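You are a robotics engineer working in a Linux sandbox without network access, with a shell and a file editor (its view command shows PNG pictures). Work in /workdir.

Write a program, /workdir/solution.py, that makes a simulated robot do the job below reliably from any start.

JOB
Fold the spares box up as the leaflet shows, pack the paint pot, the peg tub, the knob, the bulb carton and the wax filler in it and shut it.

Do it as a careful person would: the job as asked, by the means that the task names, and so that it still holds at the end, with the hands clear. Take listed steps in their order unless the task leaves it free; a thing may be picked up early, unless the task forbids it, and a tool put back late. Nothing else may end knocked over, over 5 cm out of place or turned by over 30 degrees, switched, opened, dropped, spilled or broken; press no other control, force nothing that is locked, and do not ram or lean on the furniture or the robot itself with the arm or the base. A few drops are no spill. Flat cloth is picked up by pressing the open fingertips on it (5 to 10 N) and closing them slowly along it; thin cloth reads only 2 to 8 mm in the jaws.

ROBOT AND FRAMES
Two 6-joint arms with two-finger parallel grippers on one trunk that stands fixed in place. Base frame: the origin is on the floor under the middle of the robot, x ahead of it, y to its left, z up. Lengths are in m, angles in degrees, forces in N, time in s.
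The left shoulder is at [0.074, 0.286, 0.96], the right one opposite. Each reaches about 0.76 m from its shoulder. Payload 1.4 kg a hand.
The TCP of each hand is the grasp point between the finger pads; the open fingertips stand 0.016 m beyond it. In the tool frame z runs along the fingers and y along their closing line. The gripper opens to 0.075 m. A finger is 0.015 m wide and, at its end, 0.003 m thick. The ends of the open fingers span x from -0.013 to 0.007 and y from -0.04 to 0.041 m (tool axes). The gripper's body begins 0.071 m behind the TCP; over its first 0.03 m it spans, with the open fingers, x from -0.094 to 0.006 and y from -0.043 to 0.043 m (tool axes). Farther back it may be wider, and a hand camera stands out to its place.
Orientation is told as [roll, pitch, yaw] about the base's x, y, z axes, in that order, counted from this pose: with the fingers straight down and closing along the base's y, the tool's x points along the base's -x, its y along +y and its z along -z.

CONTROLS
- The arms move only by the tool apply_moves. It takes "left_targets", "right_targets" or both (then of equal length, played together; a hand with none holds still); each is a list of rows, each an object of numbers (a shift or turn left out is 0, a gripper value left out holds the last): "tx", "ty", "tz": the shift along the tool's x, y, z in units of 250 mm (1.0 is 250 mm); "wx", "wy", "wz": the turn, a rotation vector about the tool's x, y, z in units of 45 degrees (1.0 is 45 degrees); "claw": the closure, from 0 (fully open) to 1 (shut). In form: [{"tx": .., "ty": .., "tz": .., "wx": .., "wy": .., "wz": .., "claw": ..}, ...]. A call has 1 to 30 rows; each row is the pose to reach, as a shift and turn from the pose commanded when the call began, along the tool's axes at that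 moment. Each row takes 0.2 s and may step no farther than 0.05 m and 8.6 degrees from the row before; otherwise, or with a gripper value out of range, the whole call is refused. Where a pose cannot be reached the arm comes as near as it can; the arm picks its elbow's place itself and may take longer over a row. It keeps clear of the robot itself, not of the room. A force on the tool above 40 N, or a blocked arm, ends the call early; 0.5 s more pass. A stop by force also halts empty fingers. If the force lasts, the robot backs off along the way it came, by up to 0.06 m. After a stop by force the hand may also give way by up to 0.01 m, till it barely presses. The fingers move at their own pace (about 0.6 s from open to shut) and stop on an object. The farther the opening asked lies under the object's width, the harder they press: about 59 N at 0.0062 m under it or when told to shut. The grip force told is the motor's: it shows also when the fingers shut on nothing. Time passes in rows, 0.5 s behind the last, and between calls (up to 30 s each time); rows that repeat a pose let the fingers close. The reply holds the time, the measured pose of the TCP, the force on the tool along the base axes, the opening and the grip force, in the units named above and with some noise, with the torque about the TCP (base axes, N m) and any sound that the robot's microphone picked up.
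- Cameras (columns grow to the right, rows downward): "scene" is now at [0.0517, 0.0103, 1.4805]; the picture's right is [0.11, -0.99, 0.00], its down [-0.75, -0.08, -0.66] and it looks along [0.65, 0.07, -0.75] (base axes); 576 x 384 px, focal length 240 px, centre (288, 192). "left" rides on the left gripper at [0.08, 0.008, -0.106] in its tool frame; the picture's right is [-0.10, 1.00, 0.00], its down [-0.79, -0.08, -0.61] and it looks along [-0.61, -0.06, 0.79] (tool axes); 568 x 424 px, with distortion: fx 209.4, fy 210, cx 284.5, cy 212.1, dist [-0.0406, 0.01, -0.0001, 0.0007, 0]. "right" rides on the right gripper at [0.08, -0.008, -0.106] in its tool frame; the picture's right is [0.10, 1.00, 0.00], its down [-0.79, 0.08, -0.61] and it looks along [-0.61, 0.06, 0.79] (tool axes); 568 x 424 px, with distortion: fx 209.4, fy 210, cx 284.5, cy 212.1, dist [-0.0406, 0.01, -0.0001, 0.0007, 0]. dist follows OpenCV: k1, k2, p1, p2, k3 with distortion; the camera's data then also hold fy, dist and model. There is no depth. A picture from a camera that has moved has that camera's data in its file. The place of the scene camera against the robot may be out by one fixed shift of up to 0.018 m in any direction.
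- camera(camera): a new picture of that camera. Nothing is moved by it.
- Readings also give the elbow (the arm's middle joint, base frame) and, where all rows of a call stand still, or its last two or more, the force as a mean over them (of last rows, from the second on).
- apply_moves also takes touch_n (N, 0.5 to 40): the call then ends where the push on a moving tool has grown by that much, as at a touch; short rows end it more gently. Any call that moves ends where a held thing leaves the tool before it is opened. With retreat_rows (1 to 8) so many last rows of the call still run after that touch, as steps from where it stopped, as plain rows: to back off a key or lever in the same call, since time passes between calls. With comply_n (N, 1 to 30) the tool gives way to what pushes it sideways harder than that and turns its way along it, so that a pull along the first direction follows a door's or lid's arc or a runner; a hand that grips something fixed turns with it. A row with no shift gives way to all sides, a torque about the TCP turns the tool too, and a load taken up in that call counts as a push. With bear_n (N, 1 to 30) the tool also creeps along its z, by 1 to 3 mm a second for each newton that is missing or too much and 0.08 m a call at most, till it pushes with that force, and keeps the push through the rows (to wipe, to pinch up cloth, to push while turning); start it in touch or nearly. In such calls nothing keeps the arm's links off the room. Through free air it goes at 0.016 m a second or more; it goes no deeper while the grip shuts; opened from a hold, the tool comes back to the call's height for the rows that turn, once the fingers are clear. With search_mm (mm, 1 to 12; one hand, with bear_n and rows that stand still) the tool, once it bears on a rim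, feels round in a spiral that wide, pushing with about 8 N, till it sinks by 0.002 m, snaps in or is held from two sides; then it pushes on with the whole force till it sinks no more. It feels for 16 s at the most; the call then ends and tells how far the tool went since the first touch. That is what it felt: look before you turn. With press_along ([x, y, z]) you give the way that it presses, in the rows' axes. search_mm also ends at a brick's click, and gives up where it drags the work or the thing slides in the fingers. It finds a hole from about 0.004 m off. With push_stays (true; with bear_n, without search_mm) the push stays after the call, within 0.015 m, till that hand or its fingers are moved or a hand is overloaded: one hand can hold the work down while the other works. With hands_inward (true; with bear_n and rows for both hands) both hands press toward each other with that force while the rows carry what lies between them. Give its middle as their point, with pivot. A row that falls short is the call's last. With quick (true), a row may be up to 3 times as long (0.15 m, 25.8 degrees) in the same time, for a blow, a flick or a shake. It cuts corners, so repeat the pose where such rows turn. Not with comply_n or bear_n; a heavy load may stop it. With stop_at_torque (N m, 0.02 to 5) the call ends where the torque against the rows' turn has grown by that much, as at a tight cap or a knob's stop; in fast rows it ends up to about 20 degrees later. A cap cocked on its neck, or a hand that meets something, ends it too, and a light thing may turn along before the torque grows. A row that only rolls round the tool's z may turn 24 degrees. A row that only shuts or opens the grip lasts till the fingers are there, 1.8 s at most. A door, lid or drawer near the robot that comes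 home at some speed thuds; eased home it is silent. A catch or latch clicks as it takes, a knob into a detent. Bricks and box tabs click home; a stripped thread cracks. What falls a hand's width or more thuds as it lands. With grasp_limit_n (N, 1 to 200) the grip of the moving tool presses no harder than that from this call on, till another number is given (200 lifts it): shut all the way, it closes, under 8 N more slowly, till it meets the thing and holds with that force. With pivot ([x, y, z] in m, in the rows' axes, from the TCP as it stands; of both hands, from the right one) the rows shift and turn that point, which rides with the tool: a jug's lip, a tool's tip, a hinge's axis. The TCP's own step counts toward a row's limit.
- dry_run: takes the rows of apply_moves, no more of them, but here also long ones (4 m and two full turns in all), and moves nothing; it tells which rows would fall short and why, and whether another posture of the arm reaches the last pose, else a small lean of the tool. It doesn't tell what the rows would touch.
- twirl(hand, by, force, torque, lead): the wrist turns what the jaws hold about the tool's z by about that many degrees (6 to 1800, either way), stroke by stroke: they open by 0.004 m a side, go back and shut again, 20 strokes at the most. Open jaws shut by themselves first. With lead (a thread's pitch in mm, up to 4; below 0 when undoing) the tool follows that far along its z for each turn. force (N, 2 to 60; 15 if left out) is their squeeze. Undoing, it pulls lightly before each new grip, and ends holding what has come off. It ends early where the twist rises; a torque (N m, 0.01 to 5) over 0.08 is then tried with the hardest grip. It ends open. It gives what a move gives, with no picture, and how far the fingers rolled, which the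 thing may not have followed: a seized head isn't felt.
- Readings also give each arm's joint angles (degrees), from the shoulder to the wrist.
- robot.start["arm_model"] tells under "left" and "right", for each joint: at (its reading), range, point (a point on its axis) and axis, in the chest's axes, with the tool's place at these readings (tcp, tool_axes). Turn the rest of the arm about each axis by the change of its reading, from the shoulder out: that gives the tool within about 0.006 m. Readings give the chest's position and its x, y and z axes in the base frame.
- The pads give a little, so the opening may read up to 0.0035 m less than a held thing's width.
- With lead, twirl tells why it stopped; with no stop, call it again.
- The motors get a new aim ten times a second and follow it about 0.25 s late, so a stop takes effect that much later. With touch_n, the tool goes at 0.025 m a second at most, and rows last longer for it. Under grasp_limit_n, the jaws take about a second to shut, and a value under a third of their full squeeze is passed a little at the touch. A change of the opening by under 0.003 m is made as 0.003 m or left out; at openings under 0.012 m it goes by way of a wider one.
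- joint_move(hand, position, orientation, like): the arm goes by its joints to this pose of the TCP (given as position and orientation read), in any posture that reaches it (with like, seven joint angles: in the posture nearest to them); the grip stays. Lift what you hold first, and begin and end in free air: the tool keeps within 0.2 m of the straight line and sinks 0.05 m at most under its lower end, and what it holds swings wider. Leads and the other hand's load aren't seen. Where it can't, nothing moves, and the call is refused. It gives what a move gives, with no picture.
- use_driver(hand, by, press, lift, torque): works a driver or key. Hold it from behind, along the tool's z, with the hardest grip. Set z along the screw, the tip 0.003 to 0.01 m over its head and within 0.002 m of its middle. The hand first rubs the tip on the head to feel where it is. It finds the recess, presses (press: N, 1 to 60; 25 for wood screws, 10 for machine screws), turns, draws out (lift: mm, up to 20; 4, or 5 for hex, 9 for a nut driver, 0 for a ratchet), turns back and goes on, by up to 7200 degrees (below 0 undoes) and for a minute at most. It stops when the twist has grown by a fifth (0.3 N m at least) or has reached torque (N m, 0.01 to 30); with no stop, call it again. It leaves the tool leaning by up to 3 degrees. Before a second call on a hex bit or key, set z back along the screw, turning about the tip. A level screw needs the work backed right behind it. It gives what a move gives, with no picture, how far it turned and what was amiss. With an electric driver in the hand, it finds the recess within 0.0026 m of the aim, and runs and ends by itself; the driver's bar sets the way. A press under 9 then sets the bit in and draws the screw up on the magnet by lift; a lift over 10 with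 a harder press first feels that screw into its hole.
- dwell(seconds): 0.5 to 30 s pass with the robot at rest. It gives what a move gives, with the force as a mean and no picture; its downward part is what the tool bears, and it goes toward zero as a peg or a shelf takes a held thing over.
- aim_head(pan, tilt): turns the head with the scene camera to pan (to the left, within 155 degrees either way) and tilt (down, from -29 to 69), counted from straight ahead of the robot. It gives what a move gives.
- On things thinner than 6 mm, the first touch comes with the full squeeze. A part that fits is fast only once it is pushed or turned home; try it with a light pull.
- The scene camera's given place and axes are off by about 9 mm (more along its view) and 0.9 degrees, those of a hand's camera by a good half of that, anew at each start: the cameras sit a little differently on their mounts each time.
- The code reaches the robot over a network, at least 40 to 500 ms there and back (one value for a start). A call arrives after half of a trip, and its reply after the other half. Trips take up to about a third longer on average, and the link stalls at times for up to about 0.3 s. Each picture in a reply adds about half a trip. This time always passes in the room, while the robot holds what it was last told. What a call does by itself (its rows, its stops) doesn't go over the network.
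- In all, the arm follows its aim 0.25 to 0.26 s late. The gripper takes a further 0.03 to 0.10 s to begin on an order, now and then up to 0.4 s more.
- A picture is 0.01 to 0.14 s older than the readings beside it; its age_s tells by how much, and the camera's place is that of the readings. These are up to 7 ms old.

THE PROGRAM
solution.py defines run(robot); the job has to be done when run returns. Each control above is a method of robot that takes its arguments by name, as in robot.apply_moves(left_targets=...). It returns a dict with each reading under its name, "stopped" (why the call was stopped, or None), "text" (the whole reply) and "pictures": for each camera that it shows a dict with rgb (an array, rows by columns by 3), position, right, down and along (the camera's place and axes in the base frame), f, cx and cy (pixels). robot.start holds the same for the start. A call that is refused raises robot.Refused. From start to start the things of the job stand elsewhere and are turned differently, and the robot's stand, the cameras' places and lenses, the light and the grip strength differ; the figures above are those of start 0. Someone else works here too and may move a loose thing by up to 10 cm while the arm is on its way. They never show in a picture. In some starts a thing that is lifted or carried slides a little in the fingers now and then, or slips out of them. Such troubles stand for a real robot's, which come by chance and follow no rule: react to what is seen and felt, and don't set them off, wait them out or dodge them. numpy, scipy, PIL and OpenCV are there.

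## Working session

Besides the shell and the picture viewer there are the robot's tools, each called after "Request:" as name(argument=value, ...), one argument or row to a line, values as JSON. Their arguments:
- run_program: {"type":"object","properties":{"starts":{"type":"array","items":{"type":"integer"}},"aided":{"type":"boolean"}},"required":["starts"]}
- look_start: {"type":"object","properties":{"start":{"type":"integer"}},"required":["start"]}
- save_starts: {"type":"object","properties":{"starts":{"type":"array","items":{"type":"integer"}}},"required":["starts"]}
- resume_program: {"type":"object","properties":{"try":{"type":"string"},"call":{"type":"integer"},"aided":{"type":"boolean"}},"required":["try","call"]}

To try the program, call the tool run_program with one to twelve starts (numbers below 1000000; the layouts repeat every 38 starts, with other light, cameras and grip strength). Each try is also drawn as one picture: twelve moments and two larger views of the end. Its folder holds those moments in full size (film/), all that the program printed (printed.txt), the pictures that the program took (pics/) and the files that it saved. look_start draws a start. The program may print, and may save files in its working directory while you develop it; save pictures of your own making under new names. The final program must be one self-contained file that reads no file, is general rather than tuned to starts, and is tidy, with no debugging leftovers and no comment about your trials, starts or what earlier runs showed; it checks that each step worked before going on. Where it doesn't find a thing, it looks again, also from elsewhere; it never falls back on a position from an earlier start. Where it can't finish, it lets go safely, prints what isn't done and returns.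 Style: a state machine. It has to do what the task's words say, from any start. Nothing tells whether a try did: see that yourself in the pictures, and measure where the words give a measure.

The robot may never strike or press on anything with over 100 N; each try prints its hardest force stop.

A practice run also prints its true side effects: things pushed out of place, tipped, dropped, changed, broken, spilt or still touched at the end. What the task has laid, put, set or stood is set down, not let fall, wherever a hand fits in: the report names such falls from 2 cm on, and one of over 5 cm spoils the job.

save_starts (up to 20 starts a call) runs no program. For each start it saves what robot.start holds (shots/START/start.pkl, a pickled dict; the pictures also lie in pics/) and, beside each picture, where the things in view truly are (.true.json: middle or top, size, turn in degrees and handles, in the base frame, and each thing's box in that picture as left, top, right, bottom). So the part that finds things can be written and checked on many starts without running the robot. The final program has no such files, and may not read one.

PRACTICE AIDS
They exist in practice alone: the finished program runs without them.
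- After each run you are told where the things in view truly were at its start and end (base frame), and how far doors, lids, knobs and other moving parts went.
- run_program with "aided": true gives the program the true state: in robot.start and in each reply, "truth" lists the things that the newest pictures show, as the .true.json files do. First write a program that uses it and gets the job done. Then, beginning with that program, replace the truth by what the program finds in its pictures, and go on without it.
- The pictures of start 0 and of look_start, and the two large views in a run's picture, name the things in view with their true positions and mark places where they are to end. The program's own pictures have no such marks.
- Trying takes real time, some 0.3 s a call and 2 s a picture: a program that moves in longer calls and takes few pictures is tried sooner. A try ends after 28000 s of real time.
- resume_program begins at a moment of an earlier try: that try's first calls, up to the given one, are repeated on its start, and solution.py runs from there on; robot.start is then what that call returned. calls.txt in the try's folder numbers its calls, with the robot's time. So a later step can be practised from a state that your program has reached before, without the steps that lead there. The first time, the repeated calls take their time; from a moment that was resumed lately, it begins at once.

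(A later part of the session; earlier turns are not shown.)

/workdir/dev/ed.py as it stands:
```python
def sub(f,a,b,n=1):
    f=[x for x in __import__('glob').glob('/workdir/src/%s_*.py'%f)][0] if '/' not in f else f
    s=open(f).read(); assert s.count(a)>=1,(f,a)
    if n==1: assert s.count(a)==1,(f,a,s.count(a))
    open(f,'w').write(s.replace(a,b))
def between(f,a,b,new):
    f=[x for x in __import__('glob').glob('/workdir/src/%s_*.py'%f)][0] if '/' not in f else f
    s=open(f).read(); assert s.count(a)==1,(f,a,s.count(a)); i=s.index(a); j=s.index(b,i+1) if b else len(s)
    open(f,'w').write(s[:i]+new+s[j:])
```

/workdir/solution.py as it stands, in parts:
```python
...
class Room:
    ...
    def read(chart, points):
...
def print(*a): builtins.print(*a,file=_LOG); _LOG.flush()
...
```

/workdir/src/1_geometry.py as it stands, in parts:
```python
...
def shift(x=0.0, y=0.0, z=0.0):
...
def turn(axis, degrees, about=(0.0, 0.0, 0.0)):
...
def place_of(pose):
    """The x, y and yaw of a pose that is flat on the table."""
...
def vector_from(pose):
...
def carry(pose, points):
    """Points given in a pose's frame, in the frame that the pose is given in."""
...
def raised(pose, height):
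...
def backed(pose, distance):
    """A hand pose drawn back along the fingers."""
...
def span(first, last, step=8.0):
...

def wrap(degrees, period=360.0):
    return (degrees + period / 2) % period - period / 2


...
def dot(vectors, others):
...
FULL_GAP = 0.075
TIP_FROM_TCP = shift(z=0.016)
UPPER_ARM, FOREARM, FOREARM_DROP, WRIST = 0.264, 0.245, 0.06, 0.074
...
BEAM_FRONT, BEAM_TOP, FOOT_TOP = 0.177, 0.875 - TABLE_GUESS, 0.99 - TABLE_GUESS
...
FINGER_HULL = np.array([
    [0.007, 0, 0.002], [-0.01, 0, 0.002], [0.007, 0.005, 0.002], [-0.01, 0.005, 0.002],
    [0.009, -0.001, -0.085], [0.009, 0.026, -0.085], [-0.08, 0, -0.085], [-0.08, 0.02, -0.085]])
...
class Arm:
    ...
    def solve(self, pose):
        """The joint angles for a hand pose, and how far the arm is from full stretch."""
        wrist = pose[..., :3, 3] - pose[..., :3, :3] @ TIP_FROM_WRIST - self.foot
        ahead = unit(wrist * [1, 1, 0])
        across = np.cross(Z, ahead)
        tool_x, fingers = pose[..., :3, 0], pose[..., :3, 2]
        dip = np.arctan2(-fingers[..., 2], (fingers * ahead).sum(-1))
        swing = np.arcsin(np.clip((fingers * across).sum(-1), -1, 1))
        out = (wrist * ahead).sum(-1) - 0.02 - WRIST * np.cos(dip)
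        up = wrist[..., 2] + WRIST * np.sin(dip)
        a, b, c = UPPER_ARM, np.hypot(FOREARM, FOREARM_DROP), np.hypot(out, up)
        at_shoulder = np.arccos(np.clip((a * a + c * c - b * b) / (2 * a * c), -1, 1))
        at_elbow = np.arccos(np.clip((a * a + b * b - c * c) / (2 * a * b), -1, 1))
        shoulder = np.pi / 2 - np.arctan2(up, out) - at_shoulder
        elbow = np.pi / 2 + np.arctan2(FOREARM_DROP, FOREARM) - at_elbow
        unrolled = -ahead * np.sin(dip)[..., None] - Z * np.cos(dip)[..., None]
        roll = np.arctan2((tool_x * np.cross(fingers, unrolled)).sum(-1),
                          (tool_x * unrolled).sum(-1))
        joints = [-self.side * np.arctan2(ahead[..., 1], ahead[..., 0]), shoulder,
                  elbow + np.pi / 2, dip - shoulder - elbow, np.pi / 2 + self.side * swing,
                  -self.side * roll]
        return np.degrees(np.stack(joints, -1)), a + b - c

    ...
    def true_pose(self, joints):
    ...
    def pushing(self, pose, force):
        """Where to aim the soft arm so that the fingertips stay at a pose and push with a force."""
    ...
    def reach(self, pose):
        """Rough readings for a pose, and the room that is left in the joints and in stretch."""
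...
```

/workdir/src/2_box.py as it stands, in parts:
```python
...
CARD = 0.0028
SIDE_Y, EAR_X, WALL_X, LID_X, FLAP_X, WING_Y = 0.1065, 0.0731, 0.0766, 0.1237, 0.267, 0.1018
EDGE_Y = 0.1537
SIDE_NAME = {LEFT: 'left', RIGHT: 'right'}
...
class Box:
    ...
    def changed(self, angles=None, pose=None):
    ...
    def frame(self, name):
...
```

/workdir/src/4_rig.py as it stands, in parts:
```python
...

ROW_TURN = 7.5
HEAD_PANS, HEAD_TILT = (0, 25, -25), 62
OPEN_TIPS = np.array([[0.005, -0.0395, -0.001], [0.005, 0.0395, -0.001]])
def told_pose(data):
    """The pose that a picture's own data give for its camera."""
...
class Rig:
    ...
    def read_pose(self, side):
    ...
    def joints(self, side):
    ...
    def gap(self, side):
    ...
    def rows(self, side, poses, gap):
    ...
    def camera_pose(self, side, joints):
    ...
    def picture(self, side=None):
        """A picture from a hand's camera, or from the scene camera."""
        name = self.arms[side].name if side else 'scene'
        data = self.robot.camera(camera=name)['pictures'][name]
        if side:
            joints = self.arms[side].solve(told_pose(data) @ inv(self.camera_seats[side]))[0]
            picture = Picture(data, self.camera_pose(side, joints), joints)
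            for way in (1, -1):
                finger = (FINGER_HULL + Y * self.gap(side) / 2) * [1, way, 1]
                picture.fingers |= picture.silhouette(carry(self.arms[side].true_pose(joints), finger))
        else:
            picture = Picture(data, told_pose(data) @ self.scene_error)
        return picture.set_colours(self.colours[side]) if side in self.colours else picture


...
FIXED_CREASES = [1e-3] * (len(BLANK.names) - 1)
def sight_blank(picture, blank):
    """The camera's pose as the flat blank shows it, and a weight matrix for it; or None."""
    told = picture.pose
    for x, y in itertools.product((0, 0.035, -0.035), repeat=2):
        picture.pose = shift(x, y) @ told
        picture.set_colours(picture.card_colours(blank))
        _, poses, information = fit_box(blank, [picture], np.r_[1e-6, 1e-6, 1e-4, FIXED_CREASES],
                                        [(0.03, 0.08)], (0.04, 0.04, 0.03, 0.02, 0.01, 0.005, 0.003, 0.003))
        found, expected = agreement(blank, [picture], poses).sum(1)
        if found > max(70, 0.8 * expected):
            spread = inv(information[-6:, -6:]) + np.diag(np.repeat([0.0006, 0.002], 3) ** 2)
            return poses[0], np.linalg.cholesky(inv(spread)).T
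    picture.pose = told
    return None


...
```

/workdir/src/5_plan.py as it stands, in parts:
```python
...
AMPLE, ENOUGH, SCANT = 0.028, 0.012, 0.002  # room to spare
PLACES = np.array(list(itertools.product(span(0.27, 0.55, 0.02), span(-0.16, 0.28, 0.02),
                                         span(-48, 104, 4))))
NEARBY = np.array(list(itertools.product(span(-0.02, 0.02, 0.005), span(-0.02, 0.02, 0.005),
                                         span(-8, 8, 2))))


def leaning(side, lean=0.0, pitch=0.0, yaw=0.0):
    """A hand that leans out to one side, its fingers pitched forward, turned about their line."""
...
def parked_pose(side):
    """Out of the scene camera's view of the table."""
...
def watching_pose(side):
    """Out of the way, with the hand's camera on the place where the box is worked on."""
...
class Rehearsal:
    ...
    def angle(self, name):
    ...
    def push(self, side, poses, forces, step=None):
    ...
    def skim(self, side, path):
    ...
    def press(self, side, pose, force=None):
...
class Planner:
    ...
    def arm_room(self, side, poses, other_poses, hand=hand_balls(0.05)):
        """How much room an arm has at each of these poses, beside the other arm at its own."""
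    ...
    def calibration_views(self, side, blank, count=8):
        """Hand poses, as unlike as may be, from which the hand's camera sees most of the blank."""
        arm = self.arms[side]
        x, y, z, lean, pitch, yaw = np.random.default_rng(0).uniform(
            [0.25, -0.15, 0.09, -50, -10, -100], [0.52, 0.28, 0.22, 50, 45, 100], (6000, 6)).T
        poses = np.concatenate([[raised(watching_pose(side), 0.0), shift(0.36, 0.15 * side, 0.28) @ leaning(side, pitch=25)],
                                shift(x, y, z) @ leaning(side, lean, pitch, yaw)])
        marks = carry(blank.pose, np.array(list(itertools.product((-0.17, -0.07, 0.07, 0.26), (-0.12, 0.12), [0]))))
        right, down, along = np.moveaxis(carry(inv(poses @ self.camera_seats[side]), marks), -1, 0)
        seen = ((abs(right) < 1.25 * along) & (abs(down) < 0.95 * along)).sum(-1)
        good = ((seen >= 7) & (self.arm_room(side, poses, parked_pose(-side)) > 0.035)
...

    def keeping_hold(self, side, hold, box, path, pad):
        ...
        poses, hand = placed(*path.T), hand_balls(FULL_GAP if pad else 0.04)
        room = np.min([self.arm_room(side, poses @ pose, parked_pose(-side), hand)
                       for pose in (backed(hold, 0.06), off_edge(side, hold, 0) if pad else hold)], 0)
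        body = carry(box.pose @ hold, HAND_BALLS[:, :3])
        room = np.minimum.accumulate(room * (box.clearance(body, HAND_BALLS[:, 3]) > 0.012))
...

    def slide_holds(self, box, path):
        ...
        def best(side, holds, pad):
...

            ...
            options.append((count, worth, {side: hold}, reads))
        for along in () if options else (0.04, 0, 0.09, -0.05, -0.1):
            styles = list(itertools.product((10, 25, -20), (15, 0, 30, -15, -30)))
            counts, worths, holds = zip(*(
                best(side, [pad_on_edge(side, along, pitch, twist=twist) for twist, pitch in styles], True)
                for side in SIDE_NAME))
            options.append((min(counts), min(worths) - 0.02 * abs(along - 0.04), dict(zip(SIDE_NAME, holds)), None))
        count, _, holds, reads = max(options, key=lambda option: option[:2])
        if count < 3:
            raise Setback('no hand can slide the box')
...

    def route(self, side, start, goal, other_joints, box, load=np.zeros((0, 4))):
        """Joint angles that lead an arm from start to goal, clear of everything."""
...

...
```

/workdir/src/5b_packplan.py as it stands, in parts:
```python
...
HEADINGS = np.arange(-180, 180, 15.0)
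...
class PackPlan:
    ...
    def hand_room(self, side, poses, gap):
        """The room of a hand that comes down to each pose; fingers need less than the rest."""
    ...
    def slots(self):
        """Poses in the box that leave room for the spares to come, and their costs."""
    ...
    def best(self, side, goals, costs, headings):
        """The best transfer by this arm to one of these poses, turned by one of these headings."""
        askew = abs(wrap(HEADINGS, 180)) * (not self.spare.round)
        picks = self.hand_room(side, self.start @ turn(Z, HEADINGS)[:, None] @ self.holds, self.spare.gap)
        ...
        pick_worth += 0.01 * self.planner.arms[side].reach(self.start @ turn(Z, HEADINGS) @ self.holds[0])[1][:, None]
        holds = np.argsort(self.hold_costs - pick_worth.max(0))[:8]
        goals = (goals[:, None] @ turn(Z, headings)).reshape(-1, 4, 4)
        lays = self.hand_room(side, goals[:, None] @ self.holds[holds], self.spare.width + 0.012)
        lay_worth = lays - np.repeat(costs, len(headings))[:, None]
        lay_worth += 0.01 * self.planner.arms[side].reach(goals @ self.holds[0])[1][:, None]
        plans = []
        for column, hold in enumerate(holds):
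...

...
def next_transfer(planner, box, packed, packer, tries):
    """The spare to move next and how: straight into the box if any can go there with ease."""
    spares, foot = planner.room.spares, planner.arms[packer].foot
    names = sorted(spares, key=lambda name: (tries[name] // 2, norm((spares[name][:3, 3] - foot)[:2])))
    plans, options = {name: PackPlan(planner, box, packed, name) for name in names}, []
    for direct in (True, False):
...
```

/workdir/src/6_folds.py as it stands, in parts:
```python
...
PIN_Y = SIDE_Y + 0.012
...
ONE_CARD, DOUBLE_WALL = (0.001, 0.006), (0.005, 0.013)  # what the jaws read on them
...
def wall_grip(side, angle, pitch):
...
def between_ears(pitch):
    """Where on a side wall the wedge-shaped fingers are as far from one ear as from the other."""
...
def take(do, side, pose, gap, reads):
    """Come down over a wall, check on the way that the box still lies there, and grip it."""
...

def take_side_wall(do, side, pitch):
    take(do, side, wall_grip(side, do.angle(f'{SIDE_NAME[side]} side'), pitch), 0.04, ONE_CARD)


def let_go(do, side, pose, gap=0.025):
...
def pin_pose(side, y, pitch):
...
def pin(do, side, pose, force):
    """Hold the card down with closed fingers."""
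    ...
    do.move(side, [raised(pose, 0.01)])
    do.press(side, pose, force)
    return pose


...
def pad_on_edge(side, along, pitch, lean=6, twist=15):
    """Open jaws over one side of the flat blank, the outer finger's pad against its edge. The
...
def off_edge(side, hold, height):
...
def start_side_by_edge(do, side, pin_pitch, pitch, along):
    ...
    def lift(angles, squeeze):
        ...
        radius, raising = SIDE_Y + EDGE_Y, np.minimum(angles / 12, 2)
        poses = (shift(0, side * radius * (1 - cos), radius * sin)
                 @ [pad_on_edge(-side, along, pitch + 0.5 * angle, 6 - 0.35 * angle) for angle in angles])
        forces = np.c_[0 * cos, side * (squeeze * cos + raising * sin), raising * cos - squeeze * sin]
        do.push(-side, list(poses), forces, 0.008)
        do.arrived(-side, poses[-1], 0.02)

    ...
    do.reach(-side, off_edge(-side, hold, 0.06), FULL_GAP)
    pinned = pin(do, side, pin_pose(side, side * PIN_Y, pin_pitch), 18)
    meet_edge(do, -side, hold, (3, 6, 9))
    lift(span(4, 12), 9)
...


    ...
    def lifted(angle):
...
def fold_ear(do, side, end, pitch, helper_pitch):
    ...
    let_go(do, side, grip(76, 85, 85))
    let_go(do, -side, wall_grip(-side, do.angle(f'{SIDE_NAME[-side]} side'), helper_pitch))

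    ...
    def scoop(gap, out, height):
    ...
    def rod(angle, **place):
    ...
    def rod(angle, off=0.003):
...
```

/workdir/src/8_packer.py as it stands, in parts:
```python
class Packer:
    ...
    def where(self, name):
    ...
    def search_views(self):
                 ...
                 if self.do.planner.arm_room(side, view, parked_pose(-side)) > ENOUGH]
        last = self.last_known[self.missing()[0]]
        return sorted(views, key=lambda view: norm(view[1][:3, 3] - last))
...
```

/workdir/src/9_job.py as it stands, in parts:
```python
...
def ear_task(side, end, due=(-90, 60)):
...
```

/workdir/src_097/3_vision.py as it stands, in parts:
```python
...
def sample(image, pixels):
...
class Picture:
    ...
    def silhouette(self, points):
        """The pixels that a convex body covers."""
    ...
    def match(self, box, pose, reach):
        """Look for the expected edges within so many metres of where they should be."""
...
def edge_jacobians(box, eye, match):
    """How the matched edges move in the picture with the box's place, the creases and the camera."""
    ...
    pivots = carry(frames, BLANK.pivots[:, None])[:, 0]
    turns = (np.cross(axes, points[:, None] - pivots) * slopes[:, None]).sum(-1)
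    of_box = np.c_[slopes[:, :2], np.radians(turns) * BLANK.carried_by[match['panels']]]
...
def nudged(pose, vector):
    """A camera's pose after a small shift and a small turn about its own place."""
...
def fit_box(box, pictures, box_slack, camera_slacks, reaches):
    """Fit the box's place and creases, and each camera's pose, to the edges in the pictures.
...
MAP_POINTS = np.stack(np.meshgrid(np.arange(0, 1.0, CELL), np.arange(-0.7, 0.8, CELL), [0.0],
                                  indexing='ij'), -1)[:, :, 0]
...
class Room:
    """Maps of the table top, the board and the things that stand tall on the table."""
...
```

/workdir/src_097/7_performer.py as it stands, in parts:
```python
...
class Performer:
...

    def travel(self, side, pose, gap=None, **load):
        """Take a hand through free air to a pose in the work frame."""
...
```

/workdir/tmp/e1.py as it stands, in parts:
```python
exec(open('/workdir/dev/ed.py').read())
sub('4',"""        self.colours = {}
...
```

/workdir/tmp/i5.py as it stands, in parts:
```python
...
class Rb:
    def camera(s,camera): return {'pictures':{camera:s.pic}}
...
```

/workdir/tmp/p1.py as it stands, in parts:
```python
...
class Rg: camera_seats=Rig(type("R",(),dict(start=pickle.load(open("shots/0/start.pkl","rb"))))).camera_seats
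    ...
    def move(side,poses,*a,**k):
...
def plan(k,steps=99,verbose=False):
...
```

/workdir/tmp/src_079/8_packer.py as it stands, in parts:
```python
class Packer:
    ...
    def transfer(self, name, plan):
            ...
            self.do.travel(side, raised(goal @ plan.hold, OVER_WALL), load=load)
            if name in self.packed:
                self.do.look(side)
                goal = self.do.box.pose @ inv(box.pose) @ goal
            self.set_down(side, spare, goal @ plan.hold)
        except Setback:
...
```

```bash
cd /workdir; for f in src/*.py; do awk -v f=$(basename $f|cut -d_ -f1) 'length>100{print f":"FNR": "$0}' $f; done; dev/build final; python3 - <<'EOF'
import ast,re,collections
s=open('/workdir/solution.py').read(); t=ast.parse(s)
names=set()
for n in ast.walk(t):
    if isinstance(n,(ast.FunctionDef,ast.ClassDef)): names.add(n.name)
    elif isinstance(n,ast.Name) and isinstance(n.ctx,ast.Store): names.add(n.id)
    elif isinstance(n,ast.Attribute) and isinstance(n.ctx,ast.Store): names.add(n.attr)
    elif isinstance(n,ast.alias): names.add((n.asname or n.name))
    elif isinstance(n,ast.arg): names.add(n.arg)
print([n for n in names if len(re.findall(r'\b'+re.escape(n)+r'\b',s))<2])
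for f in ast.walk(t):
    if isinstance(f,ast.FunctionDef):
        st={n.id for n in ast.walk(f) if isinstance(n,ast.Name) and isinstance(n.ctx,ast.Store)}|{a.arg for a in f.args.args}
        ld={n.id for n in ast.walk(f) if isinstance(n,ast.Name) and isinstance(n.ctx,ast.Load)}
        u=st-ld-{'_','self'}
        if u: print(f.name,u)
EOF
```

```text
1:205:         return np.stack([(np.cross(frame[..., :3, :3] @ axis, point - frame[..., :3, 3]) * force).sum(-1)
3:55:         middle = np.array(list(itertools.product(span(-0.12, 0.26, 0.01), span(-0.08, 0.08, 0.01), [0])))
3:58:         values = np.array([sample(image, pixels) for image in (self.warmth, self.light, self.redness)])
3:129:     """How the matched edges move in the picture with the box's place, the creases and the camera."""
3:156:         poses = [nudged(picture.pose, by) for picture, by in zip(pictures, change[size:].reshape(-1, 6))]
3:167:             row[:, :size], row[:, size + 6 * k:size + 6 * k + 6] = edge_jacobians(now, pose[:3, 3], match)
3:171:             spreads.append(np.maximum(match['window'] / 4, np.where(match['outline'], 0.7, 1.0))[found])
3:177:             step = np.linalg.solve(information + prior, rows.T @ (weights * offsets) - prior @ change)
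3:208:         self.box, self.poses, _ = fit_box(guess, pictures, slack, camera_slacks, reaches + [0.004, 0.003])
3:224:         grid = itertools.product(*(span(0, 110 if len(chain) == 1 else 92, 3 + 5 * len(chain)) for _ in chain))
3:251:     outside, inside = (cv2.distanceTransform(np.uint8(part), cv2.DIST_L2, 5) for part in (~mask, mask))
3b:22:             self.hull = size * np.array(list(itertools.product((-0.5, 0, 0.5), (-0.5, 0.5), (0, 1))))
3b:44:         inner, outer = (picture.silhouette(carry(pose, self.hull + grown * np.sign(self.hull) * [1, 1, 0]))
3b:55:         """The likeliest pose, given maps of what the spare may stand on and of where to expect it."""
3b:96:         """A hand's pose on the spare, its open fingertips just clear of what the spare stands on."""
3b:98:         corners = np.array(list(itertools.product((0.007, -0.01), (self.gap / 2, -self.gap / 2), [0])))
4:25:     return max(1, int(np.ceil(max(norm(change[:3]) / step, np.degrees(norm(change[3:])) / ROW_TURN))))
4:36:         self.camera_seats = {side: inv(self.read_pose(side)) @ told_pose(robot.start['pictures'][arm.name])
4:50:         attitude[:3, :3] = Rotation.from_euler('xyz', self.reading[f'{name}_orientation'], True).as_matrix()
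4:85:             change = vector_from(origin @ pose @ inv(TIP_FROM_TCP)) / np.repeat([0.25, np.pi / 4], 3)
4:179:                 picture.fingers |= picture.silhouette(carry(self.arms[side].true_pose(joints), finger))
4:199:                                         [(0.03, 0.08)], (0.04, 0.04, 0.03, 0.02, 0.01, 0.005, 0.003, 0.003))
4:234:             seen, told = np.array(seen), rig.camera_pose(side, np.array([p.joints for p in pictures]))
4:236:             misfits.append(np.einsum('nij,nj->ni', weights, np.c_[(seen - told)[:, :3, 3], turns]).ravel())
5:203:         for ranks in sorted(itertools.product(*(range(len(ways)) for ways in styles.values())), key=sum):
5:229:         poses = np.concatenate([[raised(watching_pose(side), 0.0), shift(0.36, 0.15 * side, 0.28) @ leaning(side, pitch=25)],
5:231:         marks = carry(blank.pose, np.array(list(itertools.product((-0.17, -0.07, 0.07, 0.26), (-0.12, 0.12), [0]))))
5:251:                        for pose in (backed(hold, 0.06), off_edge(side, hold, 0) if pad else hold)], 0)
5:276:                 best(side, [pad_on_edge(side, along, pitch, twist=twist) for twist, pitch in styles], True)
5:278:             options.append((min(counts), min(worths) - 0.02 * abs(along - 0.04), dict(zip(SIDE_NAME, holds)), None))
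5b:20:     """Free poses for a spare in the box frame, the nearest to its own slot first, and their costs."""
5b:22:     offsets = np.array(list(itertools.product(span(-0.1, 0.1, 0.005), span(-0.16, 0.16, 0.01), (0, 90))))
5b:41:         self.room.spares = ({other: pose for other, pose in planner.room.spares.items() if other != name}
5b:79:         free = np.minimum(Room.read(self.room.on_table, points) - 0.02, Room.read(self.room.to_board, points))
5b:83:         costs = 0.15 * np.maximum(abs(far - 0.37) - 0.05, 0) + 0.01 * norm(points - self.start[:3, 3], axis=1)
5b:91:         picks = self.hand_room(side, self.start @ turn(Z, HEADINGS)[:, None] @ self.holds, self.spare.gap)
5b:93:         pick_worth += 0.01 * self.planner.arms[side].reach(self.start @ turn(Z, HEADINGS) @ self.holds[0])[1][:, None]
5b:120:     names = sorted(spares, key=lambda name: (tries[name] // 2, norm((spares[name][:3, 3] - foot)[:2])))
6:13: # The flaps that are folded by gripping and twisting: the way up, how far, and a frame on the crease.
6:44:     styles = [(pitch, along + between_ears(pitch)) for along in (0, -0.027, 0.027) for pitch in (15, 0, 30, -20)]
6:104:     return (shift(along, side * EDGE_Y) @ turn(Z, side * twist) @ turn(Y, -pitch) @ leaning(side, lean)
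6:126:                  @ [pad_on_edge(-side, along, pitch + 0.5 * angle, 6 - 0.35 * angle) for angle in angles])
6:127:         forces = np.c_[0 * cos, side * (squeeze * cos + raising * sin), raising * cos - squeeze * sin]
6:149:     take(do, -side, shift(along) @ wall_grip(-side, do.angle(f'{SIDE_NAME[-side]} side'), pitch), 0.04, ONE_CARD)
6:201:     pinned = pin(do, -side, shift(helper_along) @ pin_pose(-side, 0.0, min(helper_pitch + 5, 35)), 10)
6:206:     floor += do.skim(side, [scoop(out, floor + skim) for out in (0.06, 0.059, 0.054, 0.049, 0.044, 0.038)])
6:248:         return nose @ turn(Y, -angle, (-WALL_X, 0, CARD / 2)) @ shift(x=0.01) @ wall_grip(side, wall, pitch)
6:313:     """Pinch the double wall, and let the pads creep down it: they drag the tabs into their slots."""
6:378:     do.move(side, [rod(angle, off=0.01) for angle in span(80, 40, 20)] + [rod(35, y=0.17, off=0.02)])
7:23:         rig.swing(side, self.planner.route(side, rig.joints(side), goal, rig.joints(-side), self.box,
7:86:         return [self.rig.arms[side].pushing(self.box.pose @ pose, force) for pose, force in zip(poses, forces)]
7:95:         """The box gives with the hand that holds or backs it. Returns a function that notes this."""
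8:10:         return self.do.box.pose @ self.packed[name] if name in self.packed else self.room.spares[name]
8:33:         weights = (likely & (away < within) & (MAP_POINTS[..., 0] > BEAM_FRONT)) / (1 + (away / 0.15) ** 2)
8:49:         views = [(side, turn(Z, -side * bearing, arm.foot) @ shift(arm.foot[0] + out, arm.foot[1], 0.2)
8:101:         grasp = shift(*seen[:3, 3]) @ turn(Z, place_of(planned)[2] + turned + plan.heading) @ plan.hold
8:123:                 rig.move(side, [raised(rig.pose(side), max(0, lifted[2, 3] - rig.pose(side)[2, 3]))])
9:46:     {f'{name} back ear further': ear_task(side, 'back', (60, 74)) for side, name in SIDE_NAME.items()},
['arguments']
move {'step'}
table_offset {'side', 'pose'}
jaws {'force'}
heard {'sound'}
pinch {'gap', 'side'}
push {'forces', 'step'}
lever {'most', 'stride'}
steer {'most'}
press {'force'}
```

```bash
cd /workdir; cp -r src src_pre_tidy; cat > tmp/e2.py <<'EOF'
exec(open('/workdir/dev/ed.py').read())
sub('1','''def wrap(degrees''','''def grid(*values):
    """All combinations of these values, one in each row."""
    return np.array(list(itertools.product(*values)))


def wrap(degrees''')
sub('1','''        return np.stack([(np.cross(frame[..., :3, :3] @ axis, point - frame[..., :3, 3]) * force).sum(-1)
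''','''        return np.stack([dot(np.cross(frame[..., :3, :3] @ axis, point - frame[..., :3, 3]), force)
''')
sub('1','''        dip = np.arctan2(-fingers[..., 2], (fingers * ahead).sum(-1))
        swing = np.arcsin(np.clip((fingers * across).sum(-1), -1, 1))
        out = (wrist * ahead).sum(-1) - 0.02 - WRIST * np.cos(dip)
''','''        dip = np.arctan2(-fingers[..., 2], dot(fingers, ahead))
        swing = np.arcsin(np.clip(dot(fingers, across), -1, 1))
        out = dot(wrist, ahead) - 0.02 - WRIST * np.cos(dip)
''')
sub('1','''        roll = np.arctan2((tool_x * np.cross(fingers, unrolled)).sum(-1),
                          (tool_x * unrolled).sum(-1))
''','''        roll = np.arctan2(dot(tool_x, np.cross(fingers, unrolled)), dot(tool_x, unrolled))
''')
sub('3',"np.array(list(itertools.product(span(-0.12, 0.26, 0.01), span(-0.08, 0.08, 0.01), [0])))","grid(span(-0.12, 0.26, 0.01), span(-0.08, 0.08, 0.01), [0])")
sub('3',"""        values = np.array([sample(image, pixels) for image in (self.warmth, self.light, self.redness)])
""","""        images = self.warmth, self.light, self.redness
        values = np.array([sample(image, pixels) for image in images])
""")
sub('3',"How the matched edges move in the picture with the box's place, the creases and the camera.","How the matched edges move in the picture with the box's place, creases and camera.")
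sub('3',"(np.cross(axes, points[:, None] - pivots) * slopes[:, None]).sum(-1)","dot(np.cross(axes, points[:, None] - pivots), slopes[:, None])")
sub('3',"""        poses = [nudged(picture.pose, by) for picture, by in zip(pictures, change[size:].reshape(-1, 6))]
""","""        poses = [nudged(picture.pose, by)
                 for picture, by in zip(pictures, change[size:].reshape(-1, 6))]
""")
sub('3',"""            row[:, :size], row[:, size + 6 * k:size + 6 * k + 6] = edge_jacobians(now, pose[:3, 3], match)
""","""            camera = slice(size + 6 * k, size + 6 * k + 6)
            row[:, :size], row[:, camera] = edge_jacobians(now, pose[:3, 3], match)
""")
sub('3',"""            spreads.append(np.maximum(match['window'] / 4, np.where(match['outline'], 0.7, 1.0))[found])
""","""            spreads.append(np.maximum(match['window'] / 4, 1 - 0.3 * match['outline'])[found])
""")
sub('3',"""            step = np.linalg.solve(information + prior, rows.T @ (weights * offsets) - prior @ change)
""","""            pull = rows.T @ (weights * offsets) - prior @ change
            step = np.linalg.solve(information + prior, pull)
""")
sub('3',"""        self.box, self.poses, _ = fit_box(guess, pictures, slack, camera_slacks, reaches + [0.004, 0.003])
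""","""        self.box, self.poses, _ = fit_box(guess, pictures, slack, camera_slacks,
                                          reaches + [0.004, 0.003])
""")
sub('3',"""        grid = itertools.product(*(span(0, 110 if len(chain) == 1 else 92, 3 + 5 * len(chain)) for _ in chain))
        guesses = sorted((self.box.changed(dict(zip(chain, angles))) for angles in grid), key=merit)
""","""        scans = [span(0, 110 if len(chain) == 1 else 92, 3 + 5 * len(chain))] * len(chain)
        guesses = [self.box.changed(dict(zip(chain, angles))) for angles in grid(*scans)]
        guesses.sort(key=merit)
""")
sub('3',"""    outside, inside = (cv2.distanceTransform(np.uint8(part), cv2.DIST_L2, 5) for part in (~mask, mask))
""","""    outside, inside = (cv2.distanceTransform(np.uint8(part), cv2.DIST_L2, 5)
                       for part in (~mask, mask))
""")
sub('3b',"np.array(list(itertools.product((-0.5, 0, 0.5), (-0.5, 0.5), (0, 1))))","grid((-0.5, 0, 0.5), (-0.5, 0.5), (0, 1))")
sub('3b',"""        inner, outer = (picture.silhouette(carry(pose, self.hull + grown * np.sign(self.hull) * [1, 1, 0]))
""","""        outward = np.sign(self.hull) * [1, 1, 0]
        inner, outer = (picture.silhouette(carry(pose, self.hull + grown * outward))
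""")
sub('3b',"The likeliest pose, given maps of what the spare may stand on and of where to expect it.","The likeliest pose, given maps of what it may stand on and of where to expect it.")
sub('3b',"A hand's pose on the spare, its open fingertips just clear of what the spare stands on.","A hand's pose on the spare, its open fingertips just clear of what that stands on.")
sub('3b',"np.array(list(itertools.product((0.007, -0.01), (self.gap / 2, -self.gap / 2), [0])))","grid((0.007, -0.01), (self.gap / 2, -self.gap / 2), [0])")
sub('4',"""    return max(1, int(np.ceil(max(norm(change[:3]) / step, np.degrees(norm(change[3:])) / ROW_TURN))))
""","""    return int(np.ceil(max(1, norm(change[:3]) / step, np.degrees(norm(change[3:])) / ROW_TURN)))
""")
sub('4',"""        self.camera_seats = {side: inv(self.read_pose(side)) @ told_pose(robot.start['pictures'][arm.name])
                             for side, arm in self.arms.items()}
""","""        self.camera_seats = {
            side: inv(self.read_pose(side)) @ told_pose(robot.start['pictures'][name])
            for side, name in SIDE_NAME.items()}
""")
sub('4',"""        attitude[:3, :3] = Rotation.from_euler('xyz', self.reading[f'{name}_orientation'], True).as_matrix()
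""","""        angles = self.reading[f'{name}_orientation']
        attitude[:3, :3] = Rotation.from_euler('xyz', angles, degrees=True).as_matrix()
""")
sub('4',"""            change = vector_from(origin @ pose @ inv(TIP_FROM_TCP)) / np.repeat([0.25, np.pi / 4], 3)
""","""            change = vector_from(origin @ pose @ inv(TIP_FROM_TCP)) / ROW_UNITS
""")
sub('4',"ROW_TURN = 7.5\n","ROW_TURN, ROW_UNITS = 7.5, np.repeat([0.25, np.pi / 4], 3)\n")
sub('4',"""            for way in (1, -1):
                finger = (FINGER_HULL + Y * self.gap(side) / 2) * [1, way, 1]
                picture.fingers |= picture.silhouette(carry(self.arms[side].true_pose(joints), finger))
""","""            hand = self.arms[side].true_pose(joints)
            for way in (1, -1):
                finger = (FINGER_HULL + Y * self.gap(side) / 2) * [1, way, 1]
                picture.fingers |= picture.silhouette(carry(hand, finger))
""")
sub('4',"""        _, poses, information = fit_box(blank, [picture], np.r_[1e-6, 1e-6, 1e-4, FIXED_CREASES],
                                        [(0.03, 0.08)], (0.04, 0.04, 0.03, 0.02, 0.01, 0.005, 0.003, 0.003))
""","""        _, poses, information = fit_box(
            blank, [picture], np.r_[1e-6, 1e-6, 1e-4, FIXED_CREASES], [(0.03, 0.08)],
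            (0.04, 0.04, 0.03, 0.02, 0.01, 0.005, 0.003, 0.003))
""")
sub('4',"""            seen, told = np.array(seen), rig.camera_pose(side, np.array([p.joints for p in pictures]))
""","""            seen = np.array(seen)
            told = rig.camera_pose(side, np.array([picture.joints for picture in pictures]))
""")
sub('4',"""            misfits.append(np.einsum('nij,nj->ni', weights, np.c_[(seen - told)[:, :3, 3], turns]).ravel())
""","""            offsets = np.c_[(seen - told)[:, :3, 3], turns]
            misfits.append(np.einsum('nij,nj->ni', weights, offsets).ravel())
""")
sub('5',"""PLACES = np.array(list(itertools.product(span(0.27, 0.55, 0.02), span(-0.16, 0.28, 0.02),
                                         span(-48, 104, 4))))
NEARBY = np.array(list(itertools.product(span(-0.02, 0.02, 0.005), span(-0.02, 0.02, 0.005),
                                         span(-8, 8, 2))))
""","""PLACES = grid(span(0.27, 0.55, 0.02), span(-0.16, 0.28, 0.02), span(-48, 104, 4))  # x, y, yaw
NEARBY = grid(span(-0.02, 0.02, 0.005), span(-0.02, 0.02, 0.005), span(-8, 8, 2))
""")
sub('5',"""        for ranks in sorted(itertools.product(*(range(len(ways)) for ways in styles.values())), key=sum):
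""","""        for ranks in sorted(grid(*(range(len(ways)) for ways in styles.values())), key=sum):
""")
between('5',"        poses = np.concatenate([[raised(watching_pose","        right, down, along = np.moveaxis","""        high_views = [watching_pose(side), shift(0.36, 0.15 * side, 0.28) @ leaning(side, pitch=25)]
        poses = np.concatenate([high_views, shift(x, y, z) @ leaning(side, lean, pitch, yaw)])
        marks = carry(blank.pose, grid((-0.17, -0.07, 0.07, 0.26), (-0.12, 0.12), [0]))
""")
sub('5',"""        room = np.min([self.arm_room(side, poses @ pose, parked_pose(-side), hand)
                       for pose in (backed(hold, 0.06), off_edge(side, hold, 0) if pad else hold)], 0)
""","""        ends = backed(hold, 0.06), off_edge(side, hold, 0) if pad else hold
        room = np.min([self.arm_room(side, poses @ end, parked_pose(-side), hand)
                       for end in ends], 0)
""")
between('5',"        for along in () if options else","        count, _, holds, reads = max","""        for along in () if options else (0.04, 0, 0.09, -0.05, -0.1):
            styles = grid((10, 25, -20), (15, 0, 30, -15, -30))
            pads = {side: [pad_on_edge(side, along, pitch, twist=twist) for twist, pitch in styles]
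                    for side in SIDE_NAME}
            counts, worths, holds = zip(*(best(side, pads[side], True) for side in pads))
            worth = min(worths) - 0.02 * abs(along - 0.04)
            options.append((min(counts), worth, dict(zip(pads, holds)), None))
""")
sub('5b',"Free poses for a spare in the box frame, the nearest to its own slot first, and their costs.","Free poses for a spare in the box frame, the nearest to its slot first, and their costs.")
sub('5b',"np.array(list(itertools.product(span(-0.1, 0.1, 0.005), span(-0.16, 0.16, 0.01), (0, 90))))","grid(span(-0.1, 0.1, 0.005), span(-0.16, 0.16, 0.01), (0, 90))")
sub('5b',"""        self.room.spares = ({other: pose for other, pose in planner.room.spares.items() if other != name}
                            | {other: box.pose @ pose for other, pose in packed.items()})
""","""        self.room.spares = self.room.spares | {other: box.pose @ packed[other] for other in packed}
        del self.room.spares[name]
""")
sub('5b',"""        free = np.minimum(Room.read(self.room.on_table, points) - 0.02, Room.read(self.room.to_board, points))
""","""        free = Room.read(np.minimum(self.room.on_table - 0.02, self.room.to_board), points)
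""")
sub('5b',"""        costs = 0.15 * np.maximum(abs(far - 0.37) - 0.05, 0) + 0.01 * norm(points - self.start[:3, 3], axis=1)
""","""        carried = norm(points - self.start[:3, 3], axis=1)
        costs = 0.15 * np.maximum(abs(far - 0.37) - 0.05, 0) + 0.01 * carried
""")
between('5b',"        askew = abs(wrap(HEADINGS","        holds = np.argsort","""        def ease(poses):
            return 0.01 * self.planner.arms[side].reach(poses @ self.holds[0])[1][:, None]

        starts = self.start @ turn(Z, HEADINGS)
        askew = abs(wrap(HEADINGS, 180)) * (not self.spare.round)
        picks = self.hand_room(side, starts[:, None] @ self.holds, self.spare.gap)
        pick_worth = picks - np.where(askew > 46, 1, 2e-4 * askew)[:, None] + ease(starts)
""")
sub('5b',"""        lay_worth = lays - np.repeat(costs, len(headings))[:, None]
        lay_worth += 0.01 * self.planner.arms[side].reach(goals @ self.holds[0])[1][:, None]
""","""        lay_worth = lays - np.repeat(costs, len(headings))[:, None] + ease(goals)
""")
sub('5b',"""    spares, foot = planner.room.spares, planner.arms[packer].foot
    names = sorted(spares, key=lambda name: (tries[name] // 2, norm((spares[name][:3, 3] - foot)[:2])))
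""","""    def rank(name):
        away = planner.room.spares[name][:2, 3] - planner.arms[packer].foot[:2]
        return tries[name] // 2, norm(away)

    names = sorted(planner.room.spares, key=rank)
""")
sub('6',"# The flaps that are folded by gripping and twisting: the way up, how far, and a frame on the crease.","# The flaps that are folded by gripping and twisting: the way up, how far, a frame on the crease.")
sub('6',"""    styles = [(pitch, along + between_ears(pitch)) for along in (0, -0.027, 0.027) for pitch in (15, 0, 30, -20)]
""","""    styles = [(pitch, along + between_ears(pitch))
              for along, pitch in grid((0, -0.027, 0.027), (15, 0, 30, -20))]
""")
sub('6',"""    return (shift(along, side * EDGE_Y) @ turn(Z, side * twist) @ turn(Y, -pitch) @ leaning(side, lean)
            @ shift(y=-side * FULL_GAP / 2))
""","""    return (shift(along, side * EDGE_Y) @ turn(Z, side * twist) @ turn(Y, -pitch)
            @ leaning(side, lean) @ shift(y=-side * FULL_GAP / 2))
""")
between('6',"        poses = (shift(0, side * radius","        do.push(-side, list(poses)","""        pads = [pad_on_edge(-side, along, pitch + 0.5 * by, 6 - 0.35 * by) for by in angles]
        poses = shift(0, side * radius * (1 - cos), radius * sin) @ pads
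        inward, upward = squeeze * cos + raising * sin, raising * cos - squeeze * sin
        forces = np.outer(inward, side * Y) + np.outer(upward, Z)
""")
sub('6',"""    take(do, -side, shift(along) @ wall_grip(-side, do.angle(f'{SIDE_NAME[-side]} side'), pitch), 0.04, ONE_CARD)
""","""    take(do, -side, shift(along) @ standing_wall_grip(do, -side, pitch), 0.04, ONE_CARD)
""")
sub('6',"""def take_side_wall(do, side, pitch):
    take(do, side, wall_grip(side, do.angle(f'{SIDE_NAME[side]} side'), pitch), 0.04, ONE_CARD)
""","""def standing_wall_grip(do, side, pitch):
    return wall_grip(side, do.angle(f'{SIDE_NAME[side]} side'), pitch)


def take_side_wall(do, side, pitch):
    take(do, side, standing_wall_grip(do, side, pitch), 0.04, ONE_CARD)
""")
sub('6',"let_go(do, -side, wall_grip(-side, do.angle(f'{SIDE_NAME[-side]} side'), helper_pitch))","let_go(do, -side, standing_wall_grip(do, -side, helper_pitch))")
sub('6',"""    pinned = pin(do, -side, shift(helper_along) @ pin_pose(-side, 0.0, min(helper_pitch + 5, 35)), 10)
""","""    pinned = shift(helper_along) @ pin_pose(-side, 0.0, min(helper_pitch + 5, 35))
    pin(do, -side, pinned, 10)
""")
sub('6',"""    pinned = pin(do, side, pin_pose(side, side * PIN_Y, pin_pitch), 18)
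""","""    pinned = pin_pose(side, side * PIN_Y, pin_pitch)
    pin(do, side, pinned, 18)
""",2)
sub('6',"""    do.press(side, pose, force)
    return pose
""","""    do.press(side, pose, force)
""")
sub('6',"""    floor += do.skim(side, [scoop(out, floor + skim) for out in (0.06, 0.059, 0.054, 0.049, 0.044, 0.038)])
""","""    floor += do.skim(side, [scoop(out, floor + skim)
                            for out in (0.06, 0.059, 0.054, 0.049, 0.044, 0.038)])
""")
sub('6',"""        return nose @ turn(Y, -angle, (-WALL_X, 0, CARD / 2)) @ shift(x=0.01) @ wall_grip(side, wall, pitch)
""","""        grip = shift(x=0.01) @ wall_grip(side, wall, pitch)
        return nose @ turn(Y, -angle, (-WALL_X, 0, CARD / 2)) @ grip
""")
sub('6',"Pinch the double wall, and let the pads creep down it: they drag the tabs into their slots.","Pinch the double wall, and let the pads creep down it: they drag the tabs home.")
sub('6',"""    do.move(side, [rod(angle, off=0.01) for angle in span(80, 40, 20)] + [rod(35, y=0.17, off=0.02)])
""","""    do.move(side, [*(rod(angle, off=0.01) for angle in (80, 60, 40)), rod(35, y=0.17, off=0.02)])
""")
sub('7',"""        rig.swing(side, self.planner.route(side, rig.joints(side), goal, rig.joints(-side), self.box,
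                                           **load), gap)
""","""        route = self.planner.route(side, rig.joints(side), goal, rig.joints(-side), self.box, load)
        rig.swing(side, route, gap)
""")
sub('7',"def travel(self, side, pose, gap=None, **load):","def travel(self, side, pose, gap=None, load=NO_LOAD):")
sub('5',"other_joints, box, load=np.zeros((0, 4))):","other_joints, box, load=NO_LOAD):")
sub('5',"NEARBY = grid(span(-0.02, 0.02, 0.005), span(-0.02, 0.02, 0.005), span(-8, 8, 2))\n","NEARBY = grid(span(-0.02, 0.02, 0.005), span(-0.02, 0.02, 0.005), span(-8, 8, 2))\nNO_LOAD = np.zeros((0, 4))  # a load is given as balls in the hand frame\n")
sub('7',"""        return [self.rig.arms[side].pushing(self.box.pose @ pose, force) for pose, force in zip(poses, forces)]
""","""        return list(map(self.rig.arms[side].pushing, self.box.pose @ np.array(poses), forces))
""")
sub('7',"The box gives with the hand that holds or backs it. Returns a function that notes this.","The box gives with the hand that holds or backs it. Returns a function to note this.")
sub('8',"""        return self.do.box.pose @ self.packed[name] if name in self.packed else self.room.spares[name]
""","""        if name in self.packed:
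            return self.do.box.pose @ self.packed[name]
        return self.room.spares[name]
""")
sub('8',"""        weights = (likely & (away < within) & (MAP_POINTS[..., 0] > BEAM_FRONT)) / (1 + (away / 0.15) ** 2)
""","""        likely &= (away < within) & (MAP_POINTS[..., 0] > BEAM_FRONT)
        weights = likely / (1 + (away / 0.15) ** 2)
""")
between('8',"        views = [(side, turn(Z, -side * bearing","        last = self.last_known[self.missing","""        views = []
        for (side, arm), bearing in itertools.product(self.rig.arms.items(), range(-20, 61, 20)):
            for out, pitch in ((0.33, 0), (0.5, 30)):
                ahead = shift(arm.foot[0] + out, arm.foot[1], 0.2) @ leaning(side, pitch=pitch)
                view = turn(Z, -side * bearing, arm.foot) @ ahead
                if self.do.planner.arm_room(side, view, parked_pose(-side)) > ENOUGH:
                    views.append((side, view))
""")
sub('8',"""        grasp = shift(*seen[:3, 3]) @ turn(Z, place_of(planned)[2] + turned + plan.heading) @ plan.hold
""","""        heading = place_of(planned)[2] + turned + plan.heading
        grasp = shift(*seen[:3, 3]) @ turn(Z, heading) @ plan.hold
""")
sub('8',"""                rig.move(side, [raised(rig.pose(side), max(0, lifted[2, 3] - rig.pose(side)[2, 3]))])
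""","""                here = rig.pose(side)
                rig.move(side, [raised(here, max(0, lifted[2, 3] - here[2, 3]))])
""")
sub('9',"""    {f'{name} back ear further': ear_task(side, 'back', (60, 74)) for side, name in SIDE_NAME.items()},
""","""    {f'{name} back ear further': ear_task(side, 'back', (60, 74))
     for side, name in SIDE_NAME.items()},
""")
EOF
python3 tmp/e2.py; for f in src/*.py; do awk -v f=$(basename $f|cut -d_ -f1) 'length>100{print f":"FNR": "$0}' $f; done; dev/build; cat dev/off.py | head -20; grep -n "grid" dev/*.py tmp/p1.py | head
(OMP_NUM_THREADS=1 python3 tmp/p1.py 30 14 > tmp/o1.txt 2>&1 &  OMP_NUM_THREADS=1 python3 tmp/d1.py > tmp/o2.txt 2>&1; wait); cut -c1-300 tmp/o1.txt; grep -v "^   " tmp/o2.txt
```

```text
"""offline helpers: exec the program's source parts + load collected data"""
import glob, pickle, sys, time
for _f in sorted(glob.glob('/workdir/src/[0-9]*.py')): exec(compile(open(_f).read(),_f,'exec'))
np.set_printoptions(precision=4, suppress=True, linewidth=200)
RUNS={int(d.split('start')[1]):d for d in glob.glob('/workdir/runs/05[5-8]_*')}
def loadrun(d):
    out=pickle.load(open(d+'/data.pkl','rb')); fs=[f for f in sorted(glob.glob(d+'/pics/*.png')) if '000_' not in f]
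    for o,f in zip(out,fs): o['pic']['rgb']=cv2.imread(f)[:,:,::-1]; o['file']=f
    return out
def told(d):
    T=shift(*(np.array(d['position'])-[0,0,.74])); T[:3,:3]=Rotation.from_matrix(np.array([d['right'],d['down'],d['along']]).T).as_matrix(); return T
def truebox(truth):
    b=next(t for t in truth if t['name']=='spares box'); return Box(placed(*b['centre'][:2],b['yaw']+90))
def tile(ims,cols,out='/workdir/tmp/a.png'):
    H=max(i.shape[0] for i in ims);W=max(i.shape[1] for i in ims); M=np.zeros((H*((len(ims)+cols-1)//cols),W*cols,3),np.uint8)
    for k,i in enumerate(ims): M[k//cols*H:k//cols*H+i.shape[0],k%cols*W:k%cols*W+i.shape[1]]=i
    cv2.imwrite(out,M[:,:,::-1])
dev/lib0.py:162:def best(fn,**grid):
dev/lib0.py:164:    for v in itertools.product(*grid.values()):
dev/lib0.py:165:        k=dict(zip(grid,v)); out.append((min(margin(h,*P) for h,P in fn(**k)),k))
dev/rect.py:13:    X,Y=np.meshgrid(np.arange(xr[1],xr[0],-res),np.arange(yr[1],yr[0],-res),indexing='ij')
fine: 14
30: RBE 3, RW 3, TK 2, BW 4, 
paint pot 17 share min 0.76 med 0.89 err med 2.5 max 5.3 dz [-1.  1.  4.]
peg tub 20 share min 0.19 med 1.00 err med 4.1 max 8.4 dz [-0.  4.  9.]
knob 20 share min 0.29 med 0.78 err med 3.7 max 7.1 dz [2. 5. 8.]
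bulb carton 17 share min 0.68 med 0.94 err med 4.1 max 6.8 dz [-1.  2.  7.]
wax filler 19 share min 0.35 med 0.97 err med 4.1 max 12.9 dz [-3.  2.  6.]
```

```bash
cd /workdir; rm -rf src_pre_tidy; cp -r src src_100; dev/build
```

```text
(no output)
```

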